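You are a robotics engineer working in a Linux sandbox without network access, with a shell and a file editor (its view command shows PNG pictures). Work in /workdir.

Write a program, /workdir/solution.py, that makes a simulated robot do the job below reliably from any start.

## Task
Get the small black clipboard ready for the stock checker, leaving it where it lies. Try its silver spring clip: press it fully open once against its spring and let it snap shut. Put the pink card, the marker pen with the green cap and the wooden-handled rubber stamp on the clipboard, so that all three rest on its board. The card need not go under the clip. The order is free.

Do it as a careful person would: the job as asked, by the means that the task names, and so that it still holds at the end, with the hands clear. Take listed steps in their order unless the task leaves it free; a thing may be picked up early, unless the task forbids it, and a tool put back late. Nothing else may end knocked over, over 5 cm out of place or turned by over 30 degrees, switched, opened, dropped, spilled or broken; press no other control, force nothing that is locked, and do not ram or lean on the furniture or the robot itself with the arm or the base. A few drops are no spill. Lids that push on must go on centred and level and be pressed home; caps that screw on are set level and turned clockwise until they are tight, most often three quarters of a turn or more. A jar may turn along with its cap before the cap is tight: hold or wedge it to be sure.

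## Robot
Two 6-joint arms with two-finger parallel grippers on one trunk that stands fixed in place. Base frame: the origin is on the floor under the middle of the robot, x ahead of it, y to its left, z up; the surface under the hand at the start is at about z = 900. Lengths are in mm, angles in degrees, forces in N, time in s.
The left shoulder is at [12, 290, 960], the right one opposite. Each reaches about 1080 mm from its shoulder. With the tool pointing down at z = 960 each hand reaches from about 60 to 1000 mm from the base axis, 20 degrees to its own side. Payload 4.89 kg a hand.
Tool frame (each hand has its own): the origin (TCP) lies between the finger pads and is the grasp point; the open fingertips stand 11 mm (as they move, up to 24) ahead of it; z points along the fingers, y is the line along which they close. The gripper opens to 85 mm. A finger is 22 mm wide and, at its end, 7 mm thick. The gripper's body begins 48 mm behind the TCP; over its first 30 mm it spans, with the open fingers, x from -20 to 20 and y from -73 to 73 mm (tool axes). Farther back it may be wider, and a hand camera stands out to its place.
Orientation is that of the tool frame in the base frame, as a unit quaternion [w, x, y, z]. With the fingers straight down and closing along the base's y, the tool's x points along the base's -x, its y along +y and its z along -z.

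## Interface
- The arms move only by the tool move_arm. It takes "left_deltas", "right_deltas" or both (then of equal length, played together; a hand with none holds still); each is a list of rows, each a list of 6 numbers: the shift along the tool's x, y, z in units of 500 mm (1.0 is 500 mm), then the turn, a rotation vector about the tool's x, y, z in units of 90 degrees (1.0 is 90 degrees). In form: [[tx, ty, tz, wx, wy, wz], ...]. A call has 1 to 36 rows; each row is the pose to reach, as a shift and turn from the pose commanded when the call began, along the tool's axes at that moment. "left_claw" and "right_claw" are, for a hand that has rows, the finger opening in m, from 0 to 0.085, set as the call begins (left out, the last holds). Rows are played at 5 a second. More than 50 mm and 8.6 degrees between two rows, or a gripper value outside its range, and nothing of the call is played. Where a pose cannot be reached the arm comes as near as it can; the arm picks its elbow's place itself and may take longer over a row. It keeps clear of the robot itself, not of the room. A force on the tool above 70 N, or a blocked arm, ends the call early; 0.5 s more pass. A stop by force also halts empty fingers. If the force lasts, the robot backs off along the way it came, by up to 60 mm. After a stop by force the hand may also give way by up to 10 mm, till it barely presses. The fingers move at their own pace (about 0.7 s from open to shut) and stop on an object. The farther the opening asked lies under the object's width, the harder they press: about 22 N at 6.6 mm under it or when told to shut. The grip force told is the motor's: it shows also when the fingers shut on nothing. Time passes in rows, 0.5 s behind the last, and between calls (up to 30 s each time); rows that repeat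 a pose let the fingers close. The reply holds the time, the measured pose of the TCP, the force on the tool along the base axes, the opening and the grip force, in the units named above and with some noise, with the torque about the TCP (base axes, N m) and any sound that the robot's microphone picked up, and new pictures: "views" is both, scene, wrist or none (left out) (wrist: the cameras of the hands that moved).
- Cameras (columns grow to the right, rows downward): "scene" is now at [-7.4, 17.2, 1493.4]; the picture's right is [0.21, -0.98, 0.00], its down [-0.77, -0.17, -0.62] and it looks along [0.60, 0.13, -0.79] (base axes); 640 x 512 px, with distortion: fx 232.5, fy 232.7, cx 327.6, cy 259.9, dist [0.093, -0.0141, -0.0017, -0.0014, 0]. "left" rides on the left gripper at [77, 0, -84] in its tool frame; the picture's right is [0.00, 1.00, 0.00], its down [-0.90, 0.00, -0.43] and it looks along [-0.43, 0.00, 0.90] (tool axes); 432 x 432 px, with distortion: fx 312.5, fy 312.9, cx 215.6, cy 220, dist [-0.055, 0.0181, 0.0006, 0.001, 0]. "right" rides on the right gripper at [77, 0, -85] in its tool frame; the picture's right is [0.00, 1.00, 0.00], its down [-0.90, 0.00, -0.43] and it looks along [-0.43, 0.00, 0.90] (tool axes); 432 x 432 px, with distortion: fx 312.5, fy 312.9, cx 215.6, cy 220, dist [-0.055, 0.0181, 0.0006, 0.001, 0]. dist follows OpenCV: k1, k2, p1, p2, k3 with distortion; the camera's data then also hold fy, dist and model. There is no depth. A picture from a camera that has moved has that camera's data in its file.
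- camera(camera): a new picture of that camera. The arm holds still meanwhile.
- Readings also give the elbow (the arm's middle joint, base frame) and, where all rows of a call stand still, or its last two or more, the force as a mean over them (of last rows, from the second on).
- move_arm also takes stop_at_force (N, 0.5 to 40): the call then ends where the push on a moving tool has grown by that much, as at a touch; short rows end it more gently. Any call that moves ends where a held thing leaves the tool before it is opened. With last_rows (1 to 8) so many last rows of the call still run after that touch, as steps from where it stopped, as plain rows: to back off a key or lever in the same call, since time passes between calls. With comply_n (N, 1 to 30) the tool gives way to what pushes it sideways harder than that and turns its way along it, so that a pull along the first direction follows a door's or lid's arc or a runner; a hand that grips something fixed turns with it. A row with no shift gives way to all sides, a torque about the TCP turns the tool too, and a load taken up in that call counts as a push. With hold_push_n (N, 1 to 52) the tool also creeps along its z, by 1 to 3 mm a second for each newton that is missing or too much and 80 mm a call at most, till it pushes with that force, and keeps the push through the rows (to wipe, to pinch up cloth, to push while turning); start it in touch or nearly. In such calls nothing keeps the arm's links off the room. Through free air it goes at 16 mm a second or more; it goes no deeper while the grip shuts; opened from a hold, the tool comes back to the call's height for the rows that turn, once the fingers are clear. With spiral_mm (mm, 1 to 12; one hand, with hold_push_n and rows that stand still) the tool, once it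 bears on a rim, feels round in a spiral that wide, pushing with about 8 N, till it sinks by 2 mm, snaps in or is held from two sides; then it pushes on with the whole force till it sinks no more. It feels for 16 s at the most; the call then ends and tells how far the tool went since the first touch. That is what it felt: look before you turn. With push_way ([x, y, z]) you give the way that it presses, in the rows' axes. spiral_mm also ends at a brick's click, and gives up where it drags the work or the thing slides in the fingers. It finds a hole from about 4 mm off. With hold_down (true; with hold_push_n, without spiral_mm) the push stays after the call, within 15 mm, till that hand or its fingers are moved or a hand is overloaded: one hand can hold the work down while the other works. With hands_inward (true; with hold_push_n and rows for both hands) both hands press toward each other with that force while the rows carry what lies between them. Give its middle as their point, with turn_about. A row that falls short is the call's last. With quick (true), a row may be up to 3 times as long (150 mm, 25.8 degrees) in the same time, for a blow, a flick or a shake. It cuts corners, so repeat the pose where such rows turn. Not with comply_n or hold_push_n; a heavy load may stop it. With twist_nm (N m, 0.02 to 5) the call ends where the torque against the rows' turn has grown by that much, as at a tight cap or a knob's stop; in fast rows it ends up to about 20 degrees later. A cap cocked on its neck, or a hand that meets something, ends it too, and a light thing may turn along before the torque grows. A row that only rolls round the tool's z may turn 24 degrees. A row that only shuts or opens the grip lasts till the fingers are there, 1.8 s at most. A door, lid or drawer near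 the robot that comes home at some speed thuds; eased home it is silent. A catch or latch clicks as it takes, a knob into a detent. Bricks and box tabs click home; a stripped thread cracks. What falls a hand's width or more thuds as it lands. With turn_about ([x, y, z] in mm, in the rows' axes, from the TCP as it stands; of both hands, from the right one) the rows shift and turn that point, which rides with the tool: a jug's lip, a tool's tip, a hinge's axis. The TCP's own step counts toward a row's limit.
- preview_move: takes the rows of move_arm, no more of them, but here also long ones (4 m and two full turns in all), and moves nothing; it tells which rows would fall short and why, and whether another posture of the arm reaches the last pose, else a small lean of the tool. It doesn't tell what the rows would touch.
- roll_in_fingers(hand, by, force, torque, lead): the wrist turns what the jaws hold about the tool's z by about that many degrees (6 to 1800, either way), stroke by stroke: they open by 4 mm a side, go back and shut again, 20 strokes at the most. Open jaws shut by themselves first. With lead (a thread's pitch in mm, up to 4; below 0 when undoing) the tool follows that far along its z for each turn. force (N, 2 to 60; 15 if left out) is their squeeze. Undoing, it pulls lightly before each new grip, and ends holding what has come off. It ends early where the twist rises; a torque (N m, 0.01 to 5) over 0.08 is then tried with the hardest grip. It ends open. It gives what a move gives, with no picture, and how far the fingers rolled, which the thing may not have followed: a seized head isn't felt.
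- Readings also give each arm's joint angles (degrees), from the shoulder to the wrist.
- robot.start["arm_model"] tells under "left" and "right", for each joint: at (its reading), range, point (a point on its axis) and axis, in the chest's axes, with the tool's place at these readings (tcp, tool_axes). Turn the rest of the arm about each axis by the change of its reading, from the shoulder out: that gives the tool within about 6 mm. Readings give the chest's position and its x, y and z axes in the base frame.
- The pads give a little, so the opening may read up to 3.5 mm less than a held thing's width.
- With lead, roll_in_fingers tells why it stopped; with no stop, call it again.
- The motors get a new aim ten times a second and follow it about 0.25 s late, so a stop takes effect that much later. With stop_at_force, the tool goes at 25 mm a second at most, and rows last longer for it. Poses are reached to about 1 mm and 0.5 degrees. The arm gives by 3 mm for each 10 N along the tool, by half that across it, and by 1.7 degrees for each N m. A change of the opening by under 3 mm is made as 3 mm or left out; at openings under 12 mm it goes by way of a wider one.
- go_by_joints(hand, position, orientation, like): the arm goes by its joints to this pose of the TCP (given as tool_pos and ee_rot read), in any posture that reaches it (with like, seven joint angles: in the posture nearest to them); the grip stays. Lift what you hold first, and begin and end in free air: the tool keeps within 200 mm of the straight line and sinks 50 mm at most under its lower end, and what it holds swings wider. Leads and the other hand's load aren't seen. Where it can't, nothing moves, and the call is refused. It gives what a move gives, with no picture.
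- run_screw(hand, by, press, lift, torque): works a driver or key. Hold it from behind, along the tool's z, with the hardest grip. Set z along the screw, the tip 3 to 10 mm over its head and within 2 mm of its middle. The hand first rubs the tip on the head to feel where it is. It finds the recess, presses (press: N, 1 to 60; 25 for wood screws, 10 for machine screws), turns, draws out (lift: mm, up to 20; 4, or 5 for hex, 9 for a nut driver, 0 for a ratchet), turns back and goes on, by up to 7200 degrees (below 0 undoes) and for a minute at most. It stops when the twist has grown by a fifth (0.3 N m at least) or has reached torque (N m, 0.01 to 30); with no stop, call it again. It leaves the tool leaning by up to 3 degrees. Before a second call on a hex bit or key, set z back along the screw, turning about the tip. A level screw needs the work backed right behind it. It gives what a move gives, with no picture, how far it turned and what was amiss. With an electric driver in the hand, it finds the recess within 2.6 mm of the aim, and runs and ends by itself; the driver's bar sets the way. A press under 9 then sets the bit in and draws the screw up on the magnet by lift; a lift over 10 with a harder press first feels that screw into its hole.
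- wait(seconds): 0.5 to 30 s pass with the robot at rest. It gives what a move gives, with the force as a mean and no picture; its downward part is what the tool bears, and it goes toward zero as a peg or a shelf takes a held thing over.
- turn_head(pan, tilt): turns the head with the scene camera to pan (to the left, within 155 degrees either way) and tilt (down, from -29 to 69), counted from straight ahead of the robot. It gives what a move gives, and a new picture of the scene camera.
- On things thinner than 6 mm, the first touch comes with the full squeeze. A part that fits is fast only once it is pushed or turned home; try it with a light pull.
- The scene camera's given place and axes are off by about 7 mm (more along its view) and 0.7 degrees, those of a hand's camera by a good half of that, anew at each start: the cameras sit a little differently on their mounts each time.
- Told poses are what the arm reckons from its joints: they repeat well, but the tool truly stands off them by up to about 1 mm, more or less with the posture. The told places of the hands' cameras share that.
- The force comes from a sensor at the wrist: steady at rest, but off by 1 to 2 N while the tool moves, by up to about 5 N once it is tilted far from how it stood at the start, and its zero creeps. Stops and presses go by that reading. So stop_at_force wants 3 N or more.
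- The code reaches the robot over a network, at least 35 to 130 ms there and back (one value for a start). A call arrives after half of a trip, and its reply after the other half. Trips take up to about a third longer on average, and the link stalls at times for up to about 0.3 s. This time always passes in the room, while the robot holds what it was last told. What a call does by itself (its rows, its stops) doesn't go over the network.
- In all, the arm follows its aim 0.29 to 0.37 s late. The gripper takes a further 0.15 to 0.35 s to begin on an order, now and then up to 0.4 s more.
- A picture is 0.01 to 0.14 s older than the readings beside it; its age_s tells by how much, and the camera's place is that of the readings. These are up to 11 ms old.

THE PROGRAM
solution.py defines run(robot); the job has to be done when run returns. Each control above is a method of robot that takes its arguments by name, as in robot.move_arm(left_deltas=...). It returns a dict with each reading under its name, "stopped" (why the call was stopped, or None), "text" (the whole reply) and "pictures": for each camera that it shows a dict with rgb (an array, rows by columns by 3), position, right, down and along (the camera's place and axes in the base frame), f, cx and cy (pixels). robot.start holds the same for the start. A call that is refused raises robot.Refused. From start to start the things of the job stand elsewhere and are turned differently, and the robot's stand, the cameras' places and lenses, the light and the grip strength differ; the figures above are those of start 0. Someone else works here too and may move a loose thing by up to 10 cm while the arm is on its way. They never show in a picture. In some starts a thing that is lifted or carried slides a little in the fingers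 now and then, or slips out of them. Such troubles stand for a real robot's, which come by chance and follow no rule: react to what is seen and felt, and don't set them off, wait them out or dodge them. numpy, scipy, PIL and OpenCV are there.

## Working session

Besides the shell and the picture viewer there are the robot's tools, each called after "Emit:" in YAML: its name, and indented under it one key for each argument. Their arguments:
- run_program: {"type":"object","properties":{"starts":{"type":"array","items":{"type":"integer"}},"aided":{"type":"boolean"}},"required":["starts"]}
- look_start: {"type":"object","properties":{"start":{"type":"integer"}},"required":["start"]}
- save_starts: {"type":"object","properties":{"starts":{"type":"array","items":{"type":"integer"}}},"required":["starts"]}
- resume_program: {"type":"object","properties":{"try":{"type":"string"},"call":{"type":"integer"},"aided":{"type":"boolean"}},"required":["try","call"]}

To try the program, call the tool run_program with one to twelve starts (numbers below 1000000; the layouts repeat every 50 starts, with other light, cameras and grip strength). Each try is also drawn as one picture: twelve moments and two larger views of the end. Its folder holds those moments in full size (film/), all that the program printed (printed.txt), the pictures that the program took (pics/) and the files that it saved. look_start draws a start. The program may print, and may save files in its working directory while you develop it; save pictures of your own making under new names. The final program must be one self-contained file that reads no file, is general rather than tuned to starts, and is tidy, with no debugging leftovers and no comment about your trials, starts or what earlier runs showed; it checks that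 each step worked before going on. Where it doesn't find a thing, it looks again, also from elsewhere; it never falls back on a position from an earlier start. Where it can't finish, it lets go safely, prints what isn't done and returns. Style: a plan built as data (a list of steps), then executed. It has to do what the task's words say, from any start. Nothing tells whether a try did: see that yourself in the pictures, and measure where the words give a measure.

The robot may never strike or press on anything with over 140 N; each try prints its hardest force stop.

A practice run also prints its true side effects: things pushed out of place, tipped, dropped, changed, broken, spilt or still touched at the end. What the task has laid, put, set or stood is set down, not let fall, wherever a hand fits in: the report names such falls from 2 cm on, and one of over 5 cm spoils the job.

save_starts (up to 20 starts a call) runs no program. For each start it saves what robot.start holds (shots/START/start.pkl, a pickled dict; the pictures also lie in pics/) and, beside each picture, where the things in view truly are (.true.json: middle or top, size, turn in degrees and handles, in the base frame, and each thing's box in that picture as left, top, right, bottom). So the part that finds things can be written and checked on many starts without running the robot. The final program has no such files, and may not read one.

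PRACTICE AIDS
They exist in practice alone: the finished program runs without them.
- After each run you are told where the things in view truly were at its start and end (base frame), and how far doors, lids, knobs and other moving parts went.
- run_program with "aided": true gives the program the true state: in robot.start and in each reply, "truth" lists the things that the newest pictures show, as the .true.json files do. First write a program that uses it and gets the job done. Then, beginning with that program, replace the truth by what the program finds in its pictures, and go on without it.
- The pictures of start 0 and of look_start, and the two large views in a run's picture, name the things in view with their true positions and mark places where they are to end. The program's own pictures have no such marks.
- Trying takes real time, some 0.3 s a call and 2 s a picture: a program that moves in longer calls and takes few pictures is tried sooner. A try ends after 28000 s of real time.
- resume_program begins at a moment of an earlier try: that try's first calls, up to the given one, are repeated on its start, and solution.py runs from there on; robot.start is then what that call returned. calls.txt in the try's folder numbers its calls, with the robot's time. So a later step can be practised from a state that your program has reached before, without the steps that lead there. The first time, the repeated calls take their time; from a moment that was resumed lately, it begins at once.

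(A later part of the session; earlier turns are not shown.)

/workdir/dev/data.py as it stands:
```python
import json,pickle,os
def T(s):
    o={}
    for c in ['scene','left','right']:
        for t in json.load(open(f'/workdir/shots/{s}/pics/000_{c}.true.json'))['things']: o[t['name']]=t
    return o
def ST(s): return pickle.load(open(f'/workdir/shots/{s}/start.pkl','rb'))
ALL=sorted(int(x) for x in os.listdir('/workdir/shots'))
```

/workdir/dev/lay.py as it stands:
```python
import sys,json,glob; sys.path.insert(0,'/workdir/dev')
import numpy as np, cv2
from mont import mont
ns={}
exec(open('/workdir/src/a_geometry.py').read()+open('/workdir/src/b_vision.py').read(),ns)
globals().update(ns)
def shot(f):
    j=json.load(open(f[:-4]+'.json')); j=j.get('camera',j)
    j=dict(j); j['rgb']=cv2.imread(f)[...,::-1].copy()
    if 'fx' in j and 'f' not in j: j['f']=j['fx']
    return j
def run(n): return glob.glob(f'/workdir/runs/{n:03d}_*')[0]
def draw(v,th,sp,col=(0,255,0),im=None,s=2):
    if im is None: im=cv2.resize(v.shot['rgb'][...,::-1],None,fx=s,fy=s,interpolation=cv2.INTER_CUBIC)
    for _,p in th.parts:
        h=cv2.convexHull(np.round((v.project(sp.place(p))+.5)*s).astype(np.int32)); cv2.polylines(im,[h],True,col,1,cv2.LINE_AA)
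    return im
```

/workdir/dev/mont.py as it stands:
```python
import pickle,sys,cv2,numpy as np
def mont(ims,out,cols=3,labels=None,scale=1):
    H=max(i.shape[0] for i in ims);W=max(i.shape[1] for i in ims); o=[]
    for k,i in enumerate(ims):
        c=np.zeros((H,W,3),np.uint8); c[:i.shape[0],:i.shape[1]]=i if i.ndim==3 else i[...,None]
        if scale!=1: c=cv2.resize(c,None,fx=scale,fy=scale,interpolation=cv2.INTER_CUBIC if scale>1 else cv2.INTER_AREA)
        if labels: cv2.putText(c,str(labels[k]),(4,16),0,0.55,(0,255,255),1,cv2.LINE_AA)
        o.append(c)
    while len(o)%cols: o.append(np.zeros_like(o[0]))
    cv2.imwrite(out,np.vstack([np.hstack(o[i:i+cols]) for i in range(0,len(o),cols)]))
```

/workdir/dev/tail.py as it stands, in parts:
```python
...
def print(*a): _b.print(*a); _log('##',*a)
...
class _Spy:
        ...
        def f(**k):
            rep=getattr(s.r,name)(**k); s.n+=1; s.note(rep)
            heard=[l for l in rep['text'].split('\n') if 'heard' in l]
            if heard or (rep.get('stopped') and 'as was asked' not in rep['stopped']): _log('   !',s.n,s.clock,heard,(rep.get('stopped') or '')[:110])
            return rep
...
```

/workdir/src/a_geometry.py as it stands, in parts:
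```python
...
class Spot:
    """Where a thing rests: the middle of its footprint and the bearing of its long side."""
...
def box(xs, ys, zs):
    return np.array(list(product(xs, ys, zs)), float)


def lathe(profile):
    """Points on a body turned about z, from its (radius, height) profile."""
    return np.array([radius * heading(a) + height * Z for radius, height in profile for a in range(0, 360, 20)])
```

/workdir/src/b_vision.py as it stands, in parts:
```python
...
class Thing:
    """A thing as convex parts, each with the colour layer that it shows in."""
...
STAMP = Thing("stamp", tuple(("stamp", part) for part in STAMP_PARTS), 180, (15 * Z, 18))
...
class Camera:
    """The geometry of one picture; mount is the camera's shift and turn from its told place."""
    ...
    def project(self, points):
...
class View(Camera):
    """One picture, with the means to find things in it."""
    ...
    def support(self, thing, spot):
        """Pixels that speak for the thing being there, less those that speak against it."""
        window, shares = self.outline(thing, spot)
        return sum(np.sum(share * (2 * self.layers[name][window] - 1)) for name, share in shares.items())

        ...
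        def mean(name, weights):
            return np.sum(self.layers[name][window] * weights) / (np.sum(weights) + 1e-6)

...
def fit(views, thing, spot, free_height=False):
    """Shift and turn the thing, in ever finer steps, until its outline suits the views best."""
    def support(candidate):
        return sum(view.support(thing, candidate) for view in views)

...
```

```bash
cd /workdir; d=$(ls -d runs/* | tail -1); cat $d/log.txt
```

```text
0 0.0 find the bench's edge
   edge (425.0,-149.8,900.0,-0.5)
   edge (444.0,-150.1,900.0,-1.0)
5 9.0 learn the left camera
   11 measure marker (630.6,271.8,900.0,90.2) [0.84, 0.82] err(0.6,2.1,0.0,0.2)
   calib [-0.04, -0.18, -1.05, 0.22, -0.15, -0.06, -0.46, 1.37, -0.31] n 26 max res 3.0
21 30.3 learn the right camera
   27 measure card (556.3,-154.0,900.0,-23.5) [0.98, 0.98] err(0.3,-0.0,0.0,-0.5)
   calib [0.54, -0.45, -0.36, 0.05, 0.03, -0.06, -0.94, 0.0, 0.22] n 26 max res 0.9
37 51.2 try the clip
   43 measure clipboard (784.7,-225.0,900.0,-12.2) [0.88, 0.87] err(-0.3,-0.0,0.0,-0.2)
     press 16 [ 882.6 -246.4  948. ] [1.0, -0.4, 14.3]
     press 3 [ 882.9 -246.6  946.3] [0.3, 0.2, 16.7]
   ! 49 71.7 ['heard: thud'] 
     press 3 [ 882.7 -246.5  945.6] [-0.2, -0.4, 21.0]
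     press 3 [ 882.7 -246.5  945.5] [-0.8, -0.4, 25.8]
51 74.2 lay the card on the board
   56 measure clipboard (783.5,-224.9,900.0,-12.2) [0.88, 0.87] err(-0.5,0.1,0.0,-0.2)
   60 measure card (555.6,-153.6,900.0,-23.2) [0.98, 0.98] err(-0.4,0.4,0.0,-0.2)
   free [ 524.  -151.5  900. ] [ 524.  -151.5  900. ]
   66 measure card (555.6,-153.8,900.0,-23.2) [0.98, 0.98] err(-0.4,0.2,0.0,-0.2)
   68 slide_card card (555.6,-154.4,900.0,-23.2) d [ 0.  -0.6  0. ] 0.0 1.0 err(-0.4,-0.4,0.0,-0.2)
     press 7 [ 576.5 -162.   922.9] [-1.5, 0.0, 14.0]
   78 measure card (469.7,-150.0,900.0,-5.0) [0.99, 0.98] err(-1.3,0.0,0.0,0.0)
     83 grip 0 [ 406.9 -144.7  901.5] 2.2 16.6
     87 grip 18 [ 678.  -221.5  960.6] 18.1 0.0
   95 measure card (733.0,-232.5,912.0,-12.0) [0.97, 0.97] err(0.0,0.5,0.0,0.0)
95 161.5 bring the stamp over
   101 measure stamp (726.8,374.8,900.0,70.0) [0.76, 0.76] err(-1.2,-0.2,0.0,-3.0)
   free [ 541.5 -296.2  900. ] [ 541.5 -296.2  900. ]
   109 measure stamp (726.9,374.6,900.0,70.2) [0.76, 0.76] err(-1.1,-0.4,0.0,-2.8)
   111 check stamp (725.9,374.6,900.0,66.8) d [-1.1 -0.1  0. ] -3.5 0.74 err(-2.1,-0.4,0.0,-6.2)
   113 check stamp (724.2,375.6,900.0,64.5) d [-1.7  1.1  0. ] -2.2 0.7 err(-3.8,0.6,0.0,-8.5)
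     114 grip 0 [726.  374.8 964.3] 30.7 21.8
   ! 116 197.7 [] stopped in row 15 (left hand): the held thing left the tool; the commanded pose is now the measured one
## bring the stamp over: it slipped out of the fingers
     118 grip 14 [ 560.2  231.  1003.8] 14.1 0.1
   124 measure stamp (559.8,275.8,900.0,58.0) [0.86, 0.8] err(-0.2,-0.2,0.0,0.0)
   free [ 541.5 -296.2  900. ] [ 541.5 -296.2  900. ]
   132 measure stamp (559.6,276.3,900.0,57.0) [0.84, 0.79] err(-0.4,0.3,0.0,-1.0)
   134 check stamp (559.4,276.4,900.0,54.2) d [-0.2  0.1  0. ] -2.8 0.79 err(-0.6,0.4,0.0,-3.8)
   136 check stamp (557.0,278.0,900.0,51.0) d [-2.4  1.6  0. ] -3.2 0.77 err(-3.0,2.0,0.0,-7.0)
     137 grip 0 [558.7 276.2 963.6] 31.1 22.3
   140 carry stamp (539.6,-291.8,956.0,22.0) d [-1.8  4.3 16. ] 5.0 0.83 err(-1.4,6.2,20.0,-1.0)
     143 grip 43 [ 543.8 -300.8  963.1] 42.5 0.0
145 246.0 put the marker on the board
   149 measure marker (629.4,270.7,900.0,90.2) [0.85, 0.81] err(-0.6,1.0,0.0,0.2)
   free [ 544.2 -141.2  900. ] [ 544.2 -141.2  900. ]
   157 measure marker (629.3,270.7,900.0,90.2) [0.84, 0.81] err(-0.7,1.0,0.0,0.2)
   159 check marker (629.1,271.7,900.0,90.0) d [-0.2  1.   0. ] -0.2 0.8 err(-0.9,2.0,0.0,0.0)
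   161 check marker (629.5,272.4,900.0,90.0) d [0.4 0.8 0. ] 0.0 0.76 err(-0.5,2.7,0.0,0.0)
     162 grip 0 [629.7 271.6 927.3] 16.6 21.8
   165 carry marker (546.9,-144.8,936.0,-49.0) d [ 2.7 -3.6 -4. ] 0.2 0.69 err(3.7,-4.3,-3.0,-0.2)
     168 grip 28 [ 542.  -137.7  927.6] 28.5 0.0
   175 measure clipboard (783.0,-224.7,900.0,-12.5) [0.54, 0.52] err(-1.0,0.3,0.0,-0.5)
   179 measure marker (542.0,-135.8,900.0,-49.8) [0.88, 0.9] err(-0.2,-1.3,0.0,-1.0)
   181 check marker (542.4,-136.8,900.0,-49.5) d [ 0.5 -0.9  0. ] 0.2 0.93 err(0.2,-2.3,0.0,-0.8)
   183 check marker (542.8,-137.4,900.0,-49.5) d [ 0.4 -0.7  0. ] 0.0 0.94 err(0.6,-2.9,0.0,-0.8)
     184 grip 0 [ 568.3 -167.1  927.3] 16.6 21.3
   187 carry marker (766.1,-188.7,938.2,-12.8) d [ 1.6 -1.  -1.8] -0.2 0.95 err(3.2,-1.3,-2.8,0.0)
     190 grip 29 [ 801.6 -195.7  941. ] 28.5 0.0
   196 measure marker (762.3,-185.4,912.0,-12.2) [0.92, 0.83] err(0.4,0.0,0.0,0.3)
196 345.5 put the stamp on the board
   200 measure stamp (545.2,-299.9,900.0,17.8) [0.86, 0.72] err(0.2,1.1,0.0,-0.2)
   204 measure clipboard None [0.48, 0.44] 
   208 measure clipboard None [0.48, 0.44] 
   212 measure clipboard None [0.48, 0.44] 
   218 measure clipboard None [0.48, 0.44] 
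   222 measure clipboard None [0.48, 0.44] 
   226 measure clipboard None [0.48, 0.44] 
## put the stamp on the board: the right hand cannot look there
   236 measure stamp (545.1,-299.9,900.0,18.0) [0.86, 0.72] err(0.1,1.1,0.0,0.0)
   240 measure clipboard None [0.47, 0.44] 
   244 measure clipboard None [0.48, 0.44] 
   248 measure clipboard None [0.48, 0.44] 
   254 measure clipboard None [0.48, 0.44] 
   258 measure clipboard None [0.48, 0.44] 
   262 measure clipboard None [0.47, 0.44] 
## put the stamp on the board: the right hand cannot look there
   272 measure stamp (545.2,-299.7,900.0,18.5) [0.86, 0.72] err(0.2,1.3,0.0,0.5)
   276 measure clipboard None [0.48, 0.44] 
   280 measure clipboard None [0.48, 0.44] 
   284 measure clipboard None [0.48, 0.44] 
   290 measure clipboard None [0.48, 0.44] 
   294 measure clipboard None [0.48, 0.44] 
   298 measure clipboard None [0.47, 0.44] 
## put the stamp on the board: the right hand cannot look there
   308 measure stamp (545.0,-299.8,900.0,18.2) [0.86, 0.72] err(0.0,1.2,0.0,0.2)
   312 measure clipboard None [0.47, 0.44] 
   316 measure clipboard None [0.47, 0.44] 
   320 measure clipboard None [0.48, 0.44] 
   326 measure clipboard None [0.48, 0.44] 
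   330 measure clipboard None [0.48, 0.44] 
   334 measure clipboard None [0.48, 0.44] 
## put the stamp on the board: the right hand cannot look there
   344 measure stamp (545.2,-299.9,900.0,19.0) [0.86, 0.72] err(0.2,1.1,0.0,1.0)
   348 measure clipboard None [0.47, 0.44] 
   352 measure clipboard None [0.48, 0.44] 
   356 measure clipboard None [0.47, 0.44] 
   362 measure clipboard None [0.48, 0.44] 
   366 measure clipboard None [0.48, 0.44] 
   370 measure clipboard None [0.48, 0.44] 
## put the stamp on the board: the right hand cannot look there
## Not done: put the stamp on the board
end 377 608.9 cpu 18
```

```bash
cd /workdir; ls runs/012_start0/pics | grep png | tr '\n' ' ' | cut -c1-1500; python3 - <<'E'
import sys; sys.path.insert(0,'/workdir/dev')
from lay import *
fs=sorted(glob.glob(run(12)+'/pics/*_left.png'))
print([f[-12:-9] for f in fs])
E
```

```text
000_left.png 000_right.png 000_scene.png 003_scene.png 005_right.png 008_scene.png 010_left.png 013_left.png 015_left.png 017_left.png 020_left.png 022_left.png 024_left.png 027_scene.png 029_right.png 032_right.png 034_right.png 036_right.png 039_right.png 041_right.png 043_right.png 046_scene.png 048_right.png 051_right.png 064_right.png 067_right.png 069_right.png 072_right.png 074_right.png 076_right.png 079_right.png 081_right.png 092_right.png 094_right.png 114_right.png 116_right.png 118_scene.png 120_left.png 122_left.png 126_right.png 129_left.png 131_left.png 134_left.png 136_left.png 146_left.png 148_left.png 152_right.png 155_left.png 157_left.png 160_left.png 162_left.png 167_left.png 175_left.png 177_left.png 180_right.png 184_left.png 186_left.png 188_left.png 190_left.png 195_left.png 204_right.png 207_right.png 209_right.png 211_right.png 213_right.png 215_right.png 220_right.png 227_right.png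 230_right.png 232_right.png 234_right.png 236_right.png 238_right.png 240_right.png 242_right.png 244_right.png 247_right.png 249_scene.png 251_right.png 253_right.png 255_right.png 257_right.png 259_right.png 261_right.png 264_right.png 266_right.png 270_right.png 272_right.png 274_right.png 276_right.png 278_right.png 281_right.png 283_right.png 285_right.png 287_scene.png 289_right.png 291_right.png 293_right.png 295_right.png 297_right.png 299_right.png 301_right.png 304_right.png 308_right.png 310_right.png 312_right.png 314_right.png 316_right.png 318_right.png 32
['000', '010', '013', '015', '017', '020', '022', '024', '120', '122', '129', '131', '134', '136', '146', '148', '155', '157', '160', '162', '167', '175', '177', '184', '186', '188', '190', '195']
```

View /workdir/runs/012_start0/film.png

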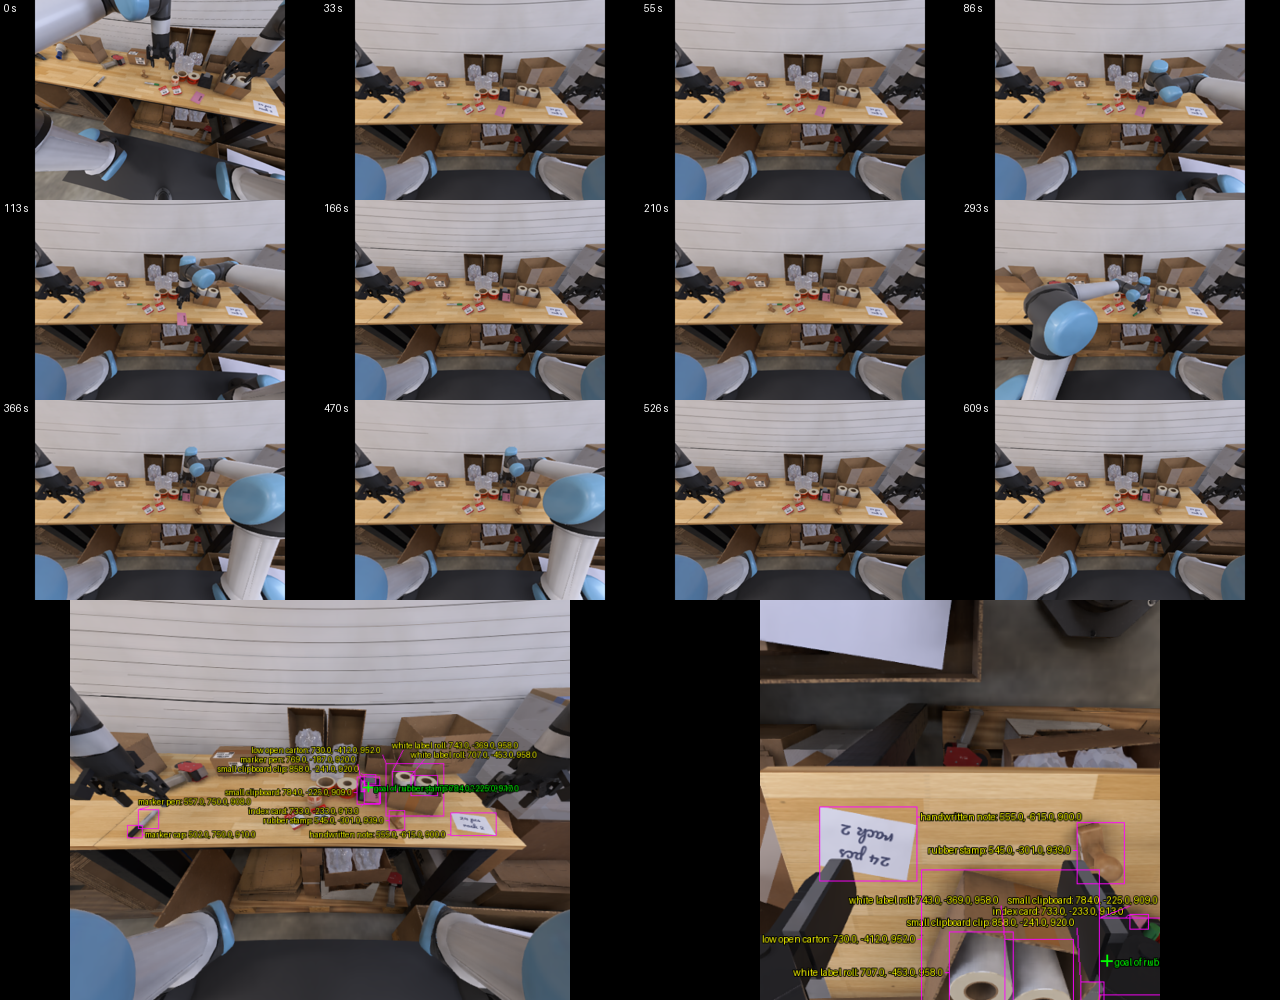

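```bash
cd /workdir; python3 - <<'E'
import sys; sys.path.insert(0,'/workdir/dev')
from lay import *
ims=[];l=[]
m=np.array([-0.04, -0.18, -1.05, 0.22, -0.15, -0.06])
for n,t in (('129',Spot(728,375,900,73)),('131',Spot(728,375,900,73)),('134',Spot(728,375,900,73)),('136',Spot(728,375,900,73)),('160',Spot(560,276,900,58)),('162',Spot(560,276,900,58))):
    v=View(shot(run(12)+f'/pics/{n}_left.png'),m)
    im=draw(v,STAMP,t,s=3); c=(v.project(t.middle+30*Z)*3).astype(int)
    L=cv2.resize(cv2.cvtColor((v.layers['stamp']*255).astype(np.uint8),cv2.COLOR_GRAY2BGR),None,fx=3,fy=3)
    R=int(55*312/np.linalg.norm(t.middle+30*Z-v.origin)*3)
    def crop(i): return cv2.resize(cv2.getRectSubPix(i,(2*R,2*R),tuple(map(float,c))),(330,330))
    ims+=[crop(im),crop(L)]; l+=[n,n]
mont(ims,'/workdir/view/a.png',4,l,1)
E
```

```text
(no output)
```

View /workdir/view/a.png

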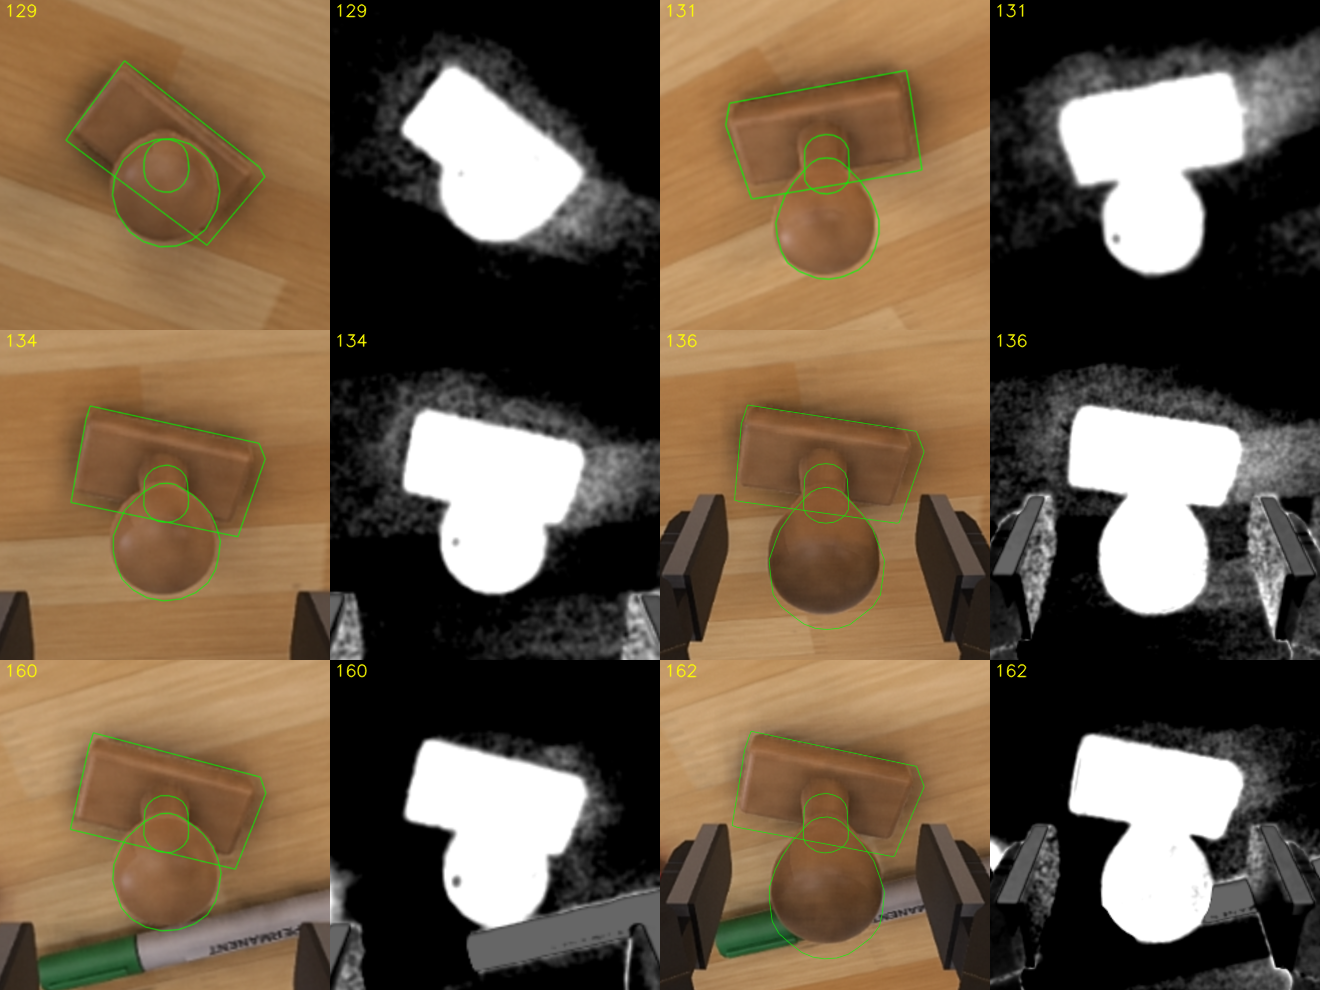

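```bash
cd /workdir; cat > dev/fitstamp.py <<'E'
import sys; sys.path.insert(0,'/workdir/dev')
from lay import *
m=np.array([-0.04, -0.18, -1.05, 0.22, -0.15, -0.06]); mr=np.array([0.54, -0.45, -0.36, 0.05, 0.03, -0.06])
A=Spot(728,375,900,73);B=Spot(560,276,900,58);C=Spot(545,-301,900,18)
G=[[A,['120_left','122_left','129_left','131_left','134_left','136_left']],[B,['146_left','148_left','155_left','157_left','160_left','162_left']],[C,['230_right','232_right']]]
for g in G:
    g[1]=[View(shot(run(12)+f'/pics/{n}.png'),m if 'left' in n else mr) for n in g[1]]
def model(p):
    a,b,z0,z1,c,r0,r1,r2,r3,r4,r5,top=p
    return Thing('s',tuple(('stamp',q) for q in (np.vstack([box((-a,a),(-b,b),(z0+c,z1-c)),box((-a+c,a-c),(-b+c,b-c),(z0,z1))]),lathe([(7.5,22),(r0,35)]),lathe([(r0,35),(r1,45.5),(r2,54),(r3,61),(r4,68),(r5,73),(0,top)]))),180,STAMP.blob)
p=np.array([30,15,3,22,2,7.3,11.7,14.5,15.5,14,9,76.])
def sc(p):
    th=model(p); return sum(v.support(th,sp)*(np.linalg.norm(v.origin-sp.middle)/250) for sp,vs in G for v in vs)
for it in range(4):
    for g in G: g[0]=fit(g[1],model(p),g[0])
    best=sc(p)
    for st in (1,.5,.25):
        for _ in range(3):
            for i in range(len(p)):
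                for s in (st,-st):
                    q=p.copy(); q[i]+=s; v=sc(q)
                    if v>best and q[4]>=0: best,p=v,q
    print(p,best,[np.round([g[0].x,g[0].y,g[0].yaw],1) for g in G])
for sp,vs in G:
    print([np.round([(f:=fit([v],model(p),sp)).x-sp.x,f.y-sp.y,f.yaw-sp.yaw],1).tolist() for v in vs])
E
python3 dev/fitstamp.py
```

```text
[30.25 13.75 -0.25 20.    4.    8.55 10.7  14.25 15.75 12.75  5.5  76.  ] 60745.593386428765 [array([726.2, 374.8,  71. ]), array([558.9, 276.7,  58.5]), array([ 545. , -300.2,   19. ])]
[30.25 13.75 -1.25 19.5   4.    8.55 11.7  14.5  15.75 12.5   5.5  76.  ] 61159.33958528029 [array([726.6, 374.6,  72.8]), array([559.2, 276.5,  59. ]), array([ 545.8, -300.2,   18.2])]
[30.25 13.75 -1.5  19.25  4.    8.55 11.95 14.5  15.75 12.25  5.5  76.  ] 61267.56194106896 [array([726.8, 374.6,  72.5]), array([559.4, 276.4,  59. ]), array([ 545.8, -300.2,   17.5])]
[30.25 13.75 -1.75 19.25  4.    8.55 11.95 14.5  15.75 12.25  5.5  76.  ] 61340.645716056926 [array([726.8, 374.6,  73. ]), array([559.6, 276.3,  58.8]), array([ 545.8, -300.2,   18. ])]
[[0.4, -0.4, 0.8], [0.3, 0.2, -1.0], [0.5, -0.4, 0.0], [0.5, -0.2, -0.2], [0.6, -0.4, -0.2], [-0.3, 0.1, -0.5]]
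[[0.3, -1.0, 0.8], [0.2, -0.4, 0.0], [0.1, -0.3, 1.0], [0.1, -0.3, 0.0], [0.6, -0.3, -0.8], [-1.0, 0.6, 0.0]]
[[0.0, 0.0, 0.0], [0.0, 0.0, -0.5]]
```

```bash
cd /workdir; python3 - <<'E'
import sys; sys.path.insert(0,'/workdir/dev')
from lay import *
for f in sorted(glob.glob(run(12)+'/pics/*t.png'))[:68]:
    rgb=cv2.imread(f)[...,::-1]
    smooth = cv2.GaussianBlur(rgb.astype(np.float32), (0, 0), 1.0) + 4
    red, green, blue = np.moveaxis(np.log(smooth), 2, 0)
    light = np.log(smooth.mean(axis=2)); yellow = green - blue; ruddy = red - green - 0.5 * yellow
    wood = (yellow > 0.2) & (yellow < 0.75) & (ruddy > -0.12) & (ruddy < 0.1)
    fr=wood.mean()
    wood &= light >= np.percentile(light[wood], 60)
    pink=(ruddy>0.35)&(yellow<0.05)
    print(f[-13:-4].strip('/'),'%.2f'%fr,np.round([np.median(c[wood]) for c in (light,yellow,ruddy)],3), np.round([np.median(c[pink]) for c in (light,yellow,ruddy)],2) if pink.sum()>2000 else '', 'mean %.0f'%rgb.mean())
E
```

```text
000_left 0.40 [5.174 0.377 0.058] [ 5.1  -0.19  0.57] mean 111
000_right 0.51 [ 5.111  0.307 -0.017] [ 5.1  -0.25  0.51] mean 102
005_right 0.47 [ 4.99   0.319 -0.018] [ 4.96 -0.26  0.53] mean 95
010_left 0.74 [5.115 0.351 0.055]  mean 132
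013_left 0.62 [5.028 0.37  0.053] [4.65 0.01 0.76] mean 114
015_left 0.67 [5.019 0.337 0.058] [4.67 0.03 0.77] mean 114
017_left 0.57 [5.042 0.345 0.056] [ 4.69 -0.01  0.69] mean 115
020_left 0.70 [4.986 0.364 0.051]  mean 112
022_left 0.61 [5.019 0.381 0.05 ]  mean 116
024_left 0.75 [5.034 0.35  0.055]  mean 120
029_right 0.55 [ 5.087  0.32  -0.017] [ 5.06 -0.25  0.52] mean 115
032_right 0.60 [ 5.074  0.33  -0.02 ] [ 5.03 -0.26  0.54] mean 117
034_right 0.58 [ 5.03   0.319 -0.016] [ 5.04 -0.25  0.51] mean 109
036_right 0.58 [ 5.015  0.331 -0.019] [ 4.95 -0.26  0.54] mean 104
039_right 0.59 [ 5.102  0.314 -0.018] [ 5.09 -0.26  0.53] mean 120
041_right 0.51 [ 5.045  0.318 -0.018] [ 4.98 -0.26  0.52] mean 111
043_right 0.54 [ 5.091  0.321 -0.015] [ 5.05 -0.25  0.52] mean 117
048_right 0.44 [4.777 0.33  0.009]  mean 72
051_right 0.41 [4.701 0.359 0.015]  mean 76
064_right 0.44 [4.861 0.33  0.008]  mean 80
067_right 0.41 [4.658 0.361 0.014]  mean 71
069_right 0.55 [ 4.955  0.324 -0.018] [ 4.93 -0.26  0.52] mean 100
072_right 0.60 [ 4.919  0.334 -0.021] [ 4.87 -0.26  0.54] mean 99
074_right 0.45 [ 5.043  0.317 -0.016] [ 5.   -0.25  0.52] mean 98
076_right 0.54 [ 5.034  0.321 -0.018] [ 5.   -0.25  0.52] mean 109
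079_right 0.60 [ 5.008  0.333 -0.021] [ 4.96 -0.26  0.54] mean 109
081_right 0.59 [ 5.085  0.308 -0.019] [ 5.08 -0.26  0.53] mean 122
092_right 0.45 [ 5.003  0.316 -0.02 ] [ 5.05 -0.24  0.51] mean 104
094_right 0.49 [ 5.003  0.34  -0.02 ] [ 5.05 -0.25  0.53] mean 97
114_right 0.47 [ 4.995  0.347 -0.009] [ 4.84 -0.22  0.56] mean 96
116_right 0.46 [ 4.936e+00  3.710e-01 -4.000e-03] [ 4.81 -0.22  0.57] mean 93
120_left 0.77 [5.052 0.362 0.053]  mean 122
122_left 0.68 [4.95  0.382 0.052]  mean 104
126_right 0.53 [ 5.045  0.313 -0.016] [ 4.71 -0.22  0.56] mean 98
129_left 0.77 [4.875 0.367 0.053]  mean 101
131_left 0.68 [5.068 0.379 0.051]  mean 117
134_left 0.74 [4.941 0.378 0.051]  mean 104
136_left 0.71 [5.005 0.372 0.051]  mean 109
146_left 0.67 [5.057 0.384 0.054] [4.79 0.02 0.68] mean 121
148_left 0.56 [4.968 0.362 0.053] [4.6  0.   0.64] mean 102
152_right 0.53 [ 5.12   0.311 -0.016] [ 4.79 -0.21  0.55] mean 106
155_left 0.70 [5.005 0.381 0.054]  mean 115
157_left 0.57 [5.009 0.361 0.052] [4.58 0.02 0.82] mean 107
160_left 0.67 [4.998 0.38  0.052] [4.52 0.02 1.02] mean 110
162_left 0.70 [5.034 0.368 0.052]  mean 115
167_left 0.47 [4.958 0.358 0.059]  mean 90
175_left 0.74 [5.028 0.359 0.052]  mean 121
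177_left 0.65 [4.976 0.371 0.052] [4.61 0.01 0.73] mean 110
180_right 0.49 [ 5.06   0.326 -0.018] [ 4.76 -0.22  0.56] mean 105
184_left 0.74 [5.075 0.357 0.052]  mean 127
186_left 0.65 [5.073 0.368 0.052] [4.71 0.01 0.73] mean 121
188_left 0.71 [4.958 0.331 0.061] [ 4.79 -0.01  0.68] mean 102
190_left 0.65 [4.935 0.327 0.06 ] [ 4.77 -0.02  0.76] mean 95
195_left 0.56 [4.896 0.399 0.069]  mean 93
204_right 0.38 [4.857 0.33  0.008] [ 4.82 -0.22  0.55] mean 85
207_right 0.34 [4.682 0.362 0.022] [ 4.82 -0.23  0.57] mean 81
209_right 0.58 [ 5.064  0.349 -0.019] [ 4.77 -0.22  0.58] mean 113
211_right 0.62 [ 4.997  0.406 -0.021] [ 4.8  -0.22  0.56] mean 106
213_right 0.69 [ 5.065  0.336 -0.018]  mean 113
215_right 0.70 [ 4.94   0.343 -0.015]  mean 105
220_right 0.19 [4.664 0.331 0.009] [ 4.69 -0.23  0.57] mean 83
227_right 0.42 [ 5.012e+00  3.340e-01 -2.000e-03] [ 4.85 -0.22  0.55] mean 103
230_right 0.38 [4.939 0.363 0.008] [ 4.85 -0.23  0.57] mean 97
232_right 0.64 [ 5.124  0.307 -0.015] [ 4.73 -0.21  0.56] mean 113
234_right 0.68 [ 5.127  0.311 -0.017] [ 4.86 -0.22  0.55] mean 115
236_right 0.39 [4.817 0.332 0.007] [ 4.77 -0.22  0.55] mean 83
238_right 0.35 [4.586 0.367 0.021] [ 4.72 -0.23  0.57] mean 74
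240_right 0.39 [4.868 0.331 0.007] [ 4.82 -0.22  0.55] mean 87
```

```bash
cd /workdir; python3 - <<'E'
import sys; sys.path.insert(0,'/workdir/dev')
from lay import *
from data import *
np.set_printoptions(precision=3,suppress=True,linewidth=170)
def ch(rgb):
    smooth = cv2.GaussianBlur(rgb.astype(np.float32), (0, 0), 1.0) + 4
    red, green, blue = np.moveaxis(np.log(smooth), 2, 0)
    light = np.log(smooth.mean(axis=2)); yellow = green - blue; ruddy = red - green - 0.5 * yellow
    return np.stack([light,yellow,ruddy],-1)
R={}
for s in ALL:
    st=ST(s); c=T(s)['small clipboard']['centre']; off=np.array([c[0]-785,c[1]+225,0])
    for cam in ('left','right','scene'):
        sh=st['pictures'][cam]; C=ch(sh['rgb']); light,yellow,ruddy=np.moveaxis(C,2,0)
        pts=np.array([[x,y,900.] for x in range(465,620,6) for y in range(-500,700,8)])+off
        px=Camera(sh).project(pts).astype(int); h,w=light.shape; ok=(px>=0).all(1)&(px[:,0]<w)&(px[:,1]<h); v=C[px[ok,1],px[ok,0]]; v=v[v[:,1]>0.12]; v=v[v[:,0]>np.percentile(v[:,0],40)]
        tr=np.median(v,0)
        wood=(yellow > 0.2) & (yellow < 0.75) & (ruddy > -0.12) & (ruddy < 0.1); wood&=light>=np.percentile(light[wood],60)
        w2=(yellow > 0.17) & (yellow < 0.8) & (abs(ruddy)<0.2); w2&=light>=np.percentile(light[w2],70)
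        R.setdefault(cam,[]).append(np.r_[tr,np.median(C[wood],0)-tr,np.median(C[w2],0)-tr])
for k,r in R.items():
    r=np.array(r); print(k,'\n min',r.min(0),'\n max',r.max(0),'\n sd ',r.std(0))
E
```

```text
left 
 min [ 4.678  0.334 -0.084 -0.039 -0.013 -0.001 -0.024 -0.016 -0.001] 
 max [5.4   0.486 0.058 0.003 0.006 0.007 0.01  0.006 0.003] 
 sd  [0.143 0.038 0.028 0.007 0.004 0.001 0.007 0.005 0.001]
right 
 min [ 4.876  0.307 -0.054 -0.048 -0.049 -0.041 -0.075 -0.035 -0.036] 
 max [5.362 0.47  0.083 0.057 0.02  0.003 0.041 0.022 0.002] 
 sd  [0.114 0.04  0.023 0.017 0.014 0.006 0.022 0.011 0.005]
scene 
 min [ 4.897  0.308 -0.099 -0.077 -0.013 -0.003 -0.091  0.    -0.001] 
 max [ 5.407  0.474  0.069  0.037  0.018  0.071 -0.002  0.03   0.065] 
 sd  [0.122 0.04  0.031 0.02  0.008 0.012 0.02  0.006 0.011]
```

```bash
cd /workdir; python3 - <<'E'
import sys; sys.path.insert(0,'/workdir/dev')
from lay import *
from data import *
np.set_printoptions(precision=3,suppress=True,linewidth=170)
def ch(rgb):
    smooth = cv2.GaussianBlur(rgb.astype(np.float32), (0, 0), 1.0) + 4
    red, green, blue = np.moveaxis(np.log(smooth), 2, 0)
    light = np.log(smooth.mean(axis=2)); yellow = green - blue; ruddy = red - green - 0.5 * yellow
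    return np.stack([light,yellow,ruddy],-1)
for s in ALL:
    st=ST(s); c=T(s)['small clipboard']['centre']; off=np.array([c[0]-785,c[1]+225,0])
    for cam in ('left','right','scene'):
        sh=st['pictures'][cam]; C=ch(sh['rgb']); light,yellow,ruddy=np.moveaxis(C,2,0)
        pts=np.array([[x,y,900.] for x in range(465,620,6) for y in range(-500,700,8)])+off
        px=Camera(sh).project(pts).astype(int); h,w=light.shape; ok=(px>=0).all(1)&(px[:,0]<w)&(px[:,1]<h); v=C[px[ok,1],px[ok,0]]; v=v[v[:,1]>0.12]; v=v[v[:,0]>np.percentile(v[:,0],40)]
        tr=np.median(v,0)
        w2=(yellow > 0.17) & (yellow < 0.8) & (abs(ruddy)<0.2); w2&=light>=np.percentile(light[w2],70)
        e=np.median(C[w2],0)-tr
        if abs(e[2])>0.012: print(s,cam,len(v),tr,e)
E
```

```text
3 right 838 [5.327 0.347 0.022] [ 0.025 -0.01  -0.036]
10 scene 2147 [ 5.306  0.461 -0.039] [-0.046  0.013  0.037]
12 scene 2054 [ 5.407  0.34  -0.099] [-0.024  0.005  0.032]
13 scene 2117 [5.25  0.387 0.008] [-0.069  0.021  0.014]
26 scene 2145 [ 5.314  0.474 -0.079] [-0.04   0.01   0.065]
61 scene 2095 [ 5.241  0.375 -0.018] [-0.082  0.03   0.018]
63 scene 2101 [ 5.286  0.365 -0.02 ] [-0.063  0.023  0.017]
```

```bash
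cd /workdir; python3 - <<'E'
import sys; sys.path.insert(0,'/workdir/dev')
from lay import *
from data import *
np.set_printoptions(precision=3,suppress=True,linewidth=170)
def ch(rgb):
    smooth = cv2.GaussianBlur(rgb.astype(np.float32), (0, 0), 1.0) + 4
    red, green, blue = np.moveaxis(np.log(smooth), 2, 0)
    light = np.log(smooth.mean(axis=2)); yellow = green - blue; ruddy = red - green - 0.5 * yellow
    return np.stack([light,yellow,ruddy,smooth[...,0]-4],-1)
rows=[]
for s in ALL:
    st=ST(s); c=T(s)['small clipboard']['centre']; off=np.array([c[0]-785,c[1]+225,0])
    for cam in ('left','right','scene'):
        sh=st['pictures'][cam]; C=ch(sh['rgb']); light=C[...,0]
        pts=np.array([[x,y,900.] for x in range(465,900,5) for y in list(range(210,700,5))+(list(range(-500,-40,5)) if x<620 else [])])+off
        px=Camera(sh).project(pts).astype(int); h,w=light.shape; ok=(px>=0).all(1)&(px[:,0]<w)&(px[:,1]<h); v=C[px[ok,1],px[ok,0]]; v=v[v[:,1]>0.2]
        if np.median(v[:,3])>225: print(s,cam,[(a,round(float(np.median(v[m,2])),3),int(m.sum())) for a in range(170,260,15) if (m:=(v[:,3]>=a)&(v[:,3]<a+15)).sum()>20])
E
```

```text
1 left [(185, 0.081, 41), (200, 0.074, 59), (215, 0.064, 59), (230, 0.064, 122), (245, -0.027, 4944)]
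1 right [(185, 0.037, 28), (200, 0.027, 87), (215, 0.026, 135), (230, 0.031, 118), (245, -0.013, 1804)]
1 scene [(170, 0.021, 161), (185, 0.017, 264), (200, 0.017, 327), (215, 0.019, 1797), (230, 0.012, 4011), (245, -0.004, 3954)]
3 right [(170, 0.068, 29), (185, 0.05, 67), (200, 0.039, 171), (215, 0.035, 520), (230, 0.034, 434), (245, -0.003, 1154)]
3 scene [(170, 0.054, 183), (185, 0.047, 320), (200, 0.047, 1606), (215, 0.045, 4076), (230, 0.032, 3737), (245, 0.013, 462)]
8 scene [(170, 0.062, 177), (185, 0.045, 759), (200, 0.037, 2198), (215, 0.035, 2884), (230, 0.033, 4005), (245, 0.026, 488)]
9 left [(170, 0.056, 90), (185, 0.036, 229), (200, 0.04, 564), (215, 0.041, 1215), (230, 0.041, 1362), (245, 0.037, 994)]
10 scene [(170, 0.05, 66), (185, 0.038, 125), (200, 0.027, 248), (215, 0.015, 533), (230, 0.005, 3111), (245, -0.019, 6571)]
12 scene [(170, 0.047, 92), (185, 0.018, 118), (200, 0.007, 208), (215, -0.003, 312), (230, -0.009, 1384), (245, -0.053, 8400)]
17 right [(185, 0.033, 42), (200, 0.026, 116), (215, 0.02, 532), (230, 0.018, 1060), (245, 0.012, 392)]
23 left [(185, 0.028, 62), (200, 0.033, 158), (215, 0.033, 699), (230, 0.026, 1710), (245, 0.01, 1678)]
23 right [(170, 0.01, 46), (185, 0.002, 70), (200, 0.003, 138), (215, 0.004, 201), (230, -0.002, 1075), (245, -0.01, 811)]
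23 scene [(170, 0.016, 132), (185, 0.007, 217), (200, 0.005, 364), (215, 0.005, 1956), (230, -0.003, 5182), (245, -0.016, 2741)]
26 scene [(170, 0.048, 90), (185, 0.029, 211), (200, 0.02, 281), (215, 0.013, 524), (230, 0.011, 2066), (245, -0.037, 7482)]
27 scene [(170, 0.013, 265), (185, 0.003, 347), (200, -0.003, 850), (215, -0.004, 1801), (230, -0.009, 3279), (245, -0.016, 3310)]
51 scene [(170, 0.042, 236), (185, 0.034, 304), (200, 0.029, 967), (215, 0.028, 3499), (230, 0.02, 2911), (245, 0.009, 2464)]
61 left [(170, 0.057, 46), (185, 0.049, 54), (200, 0.046, 356), (215, 0.046, 1032), (230, 0.042, 1282), (245, 0.028, 1287)]
61 right [(200, 0.039, 38), (215, 0.031, 93), (230, 0.029, 157), (245, -0.045, 1883)]
63 left [(170, 0.022, 50), (185, -0.001, 141), (200, -0.002, 566), (215, 0.007, 377), (230, 0.003, 1183), (245, -0.01, 1720)]
63 right [(170, 0.031, 30), (185, 0.014, 83), (200, 0.006, 249), (215, 0.007, 241), (230, 0.007, 762), (245, 0.002, 1045)]
63 scene [(170, 0.009, 318), (185, 0.011, 428), (200, 0.012, 1217), (215, 0.004, 2752), (230, -0.014, 5268), (245, -0.041, 526)]
66 scene [(170, 0.055, 154), (185, 0.039, 317), (200, 0.033, 891), (215, 0.032, 3449), (230, 0.024, 3380), (245, 0.012, 2451)]
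```

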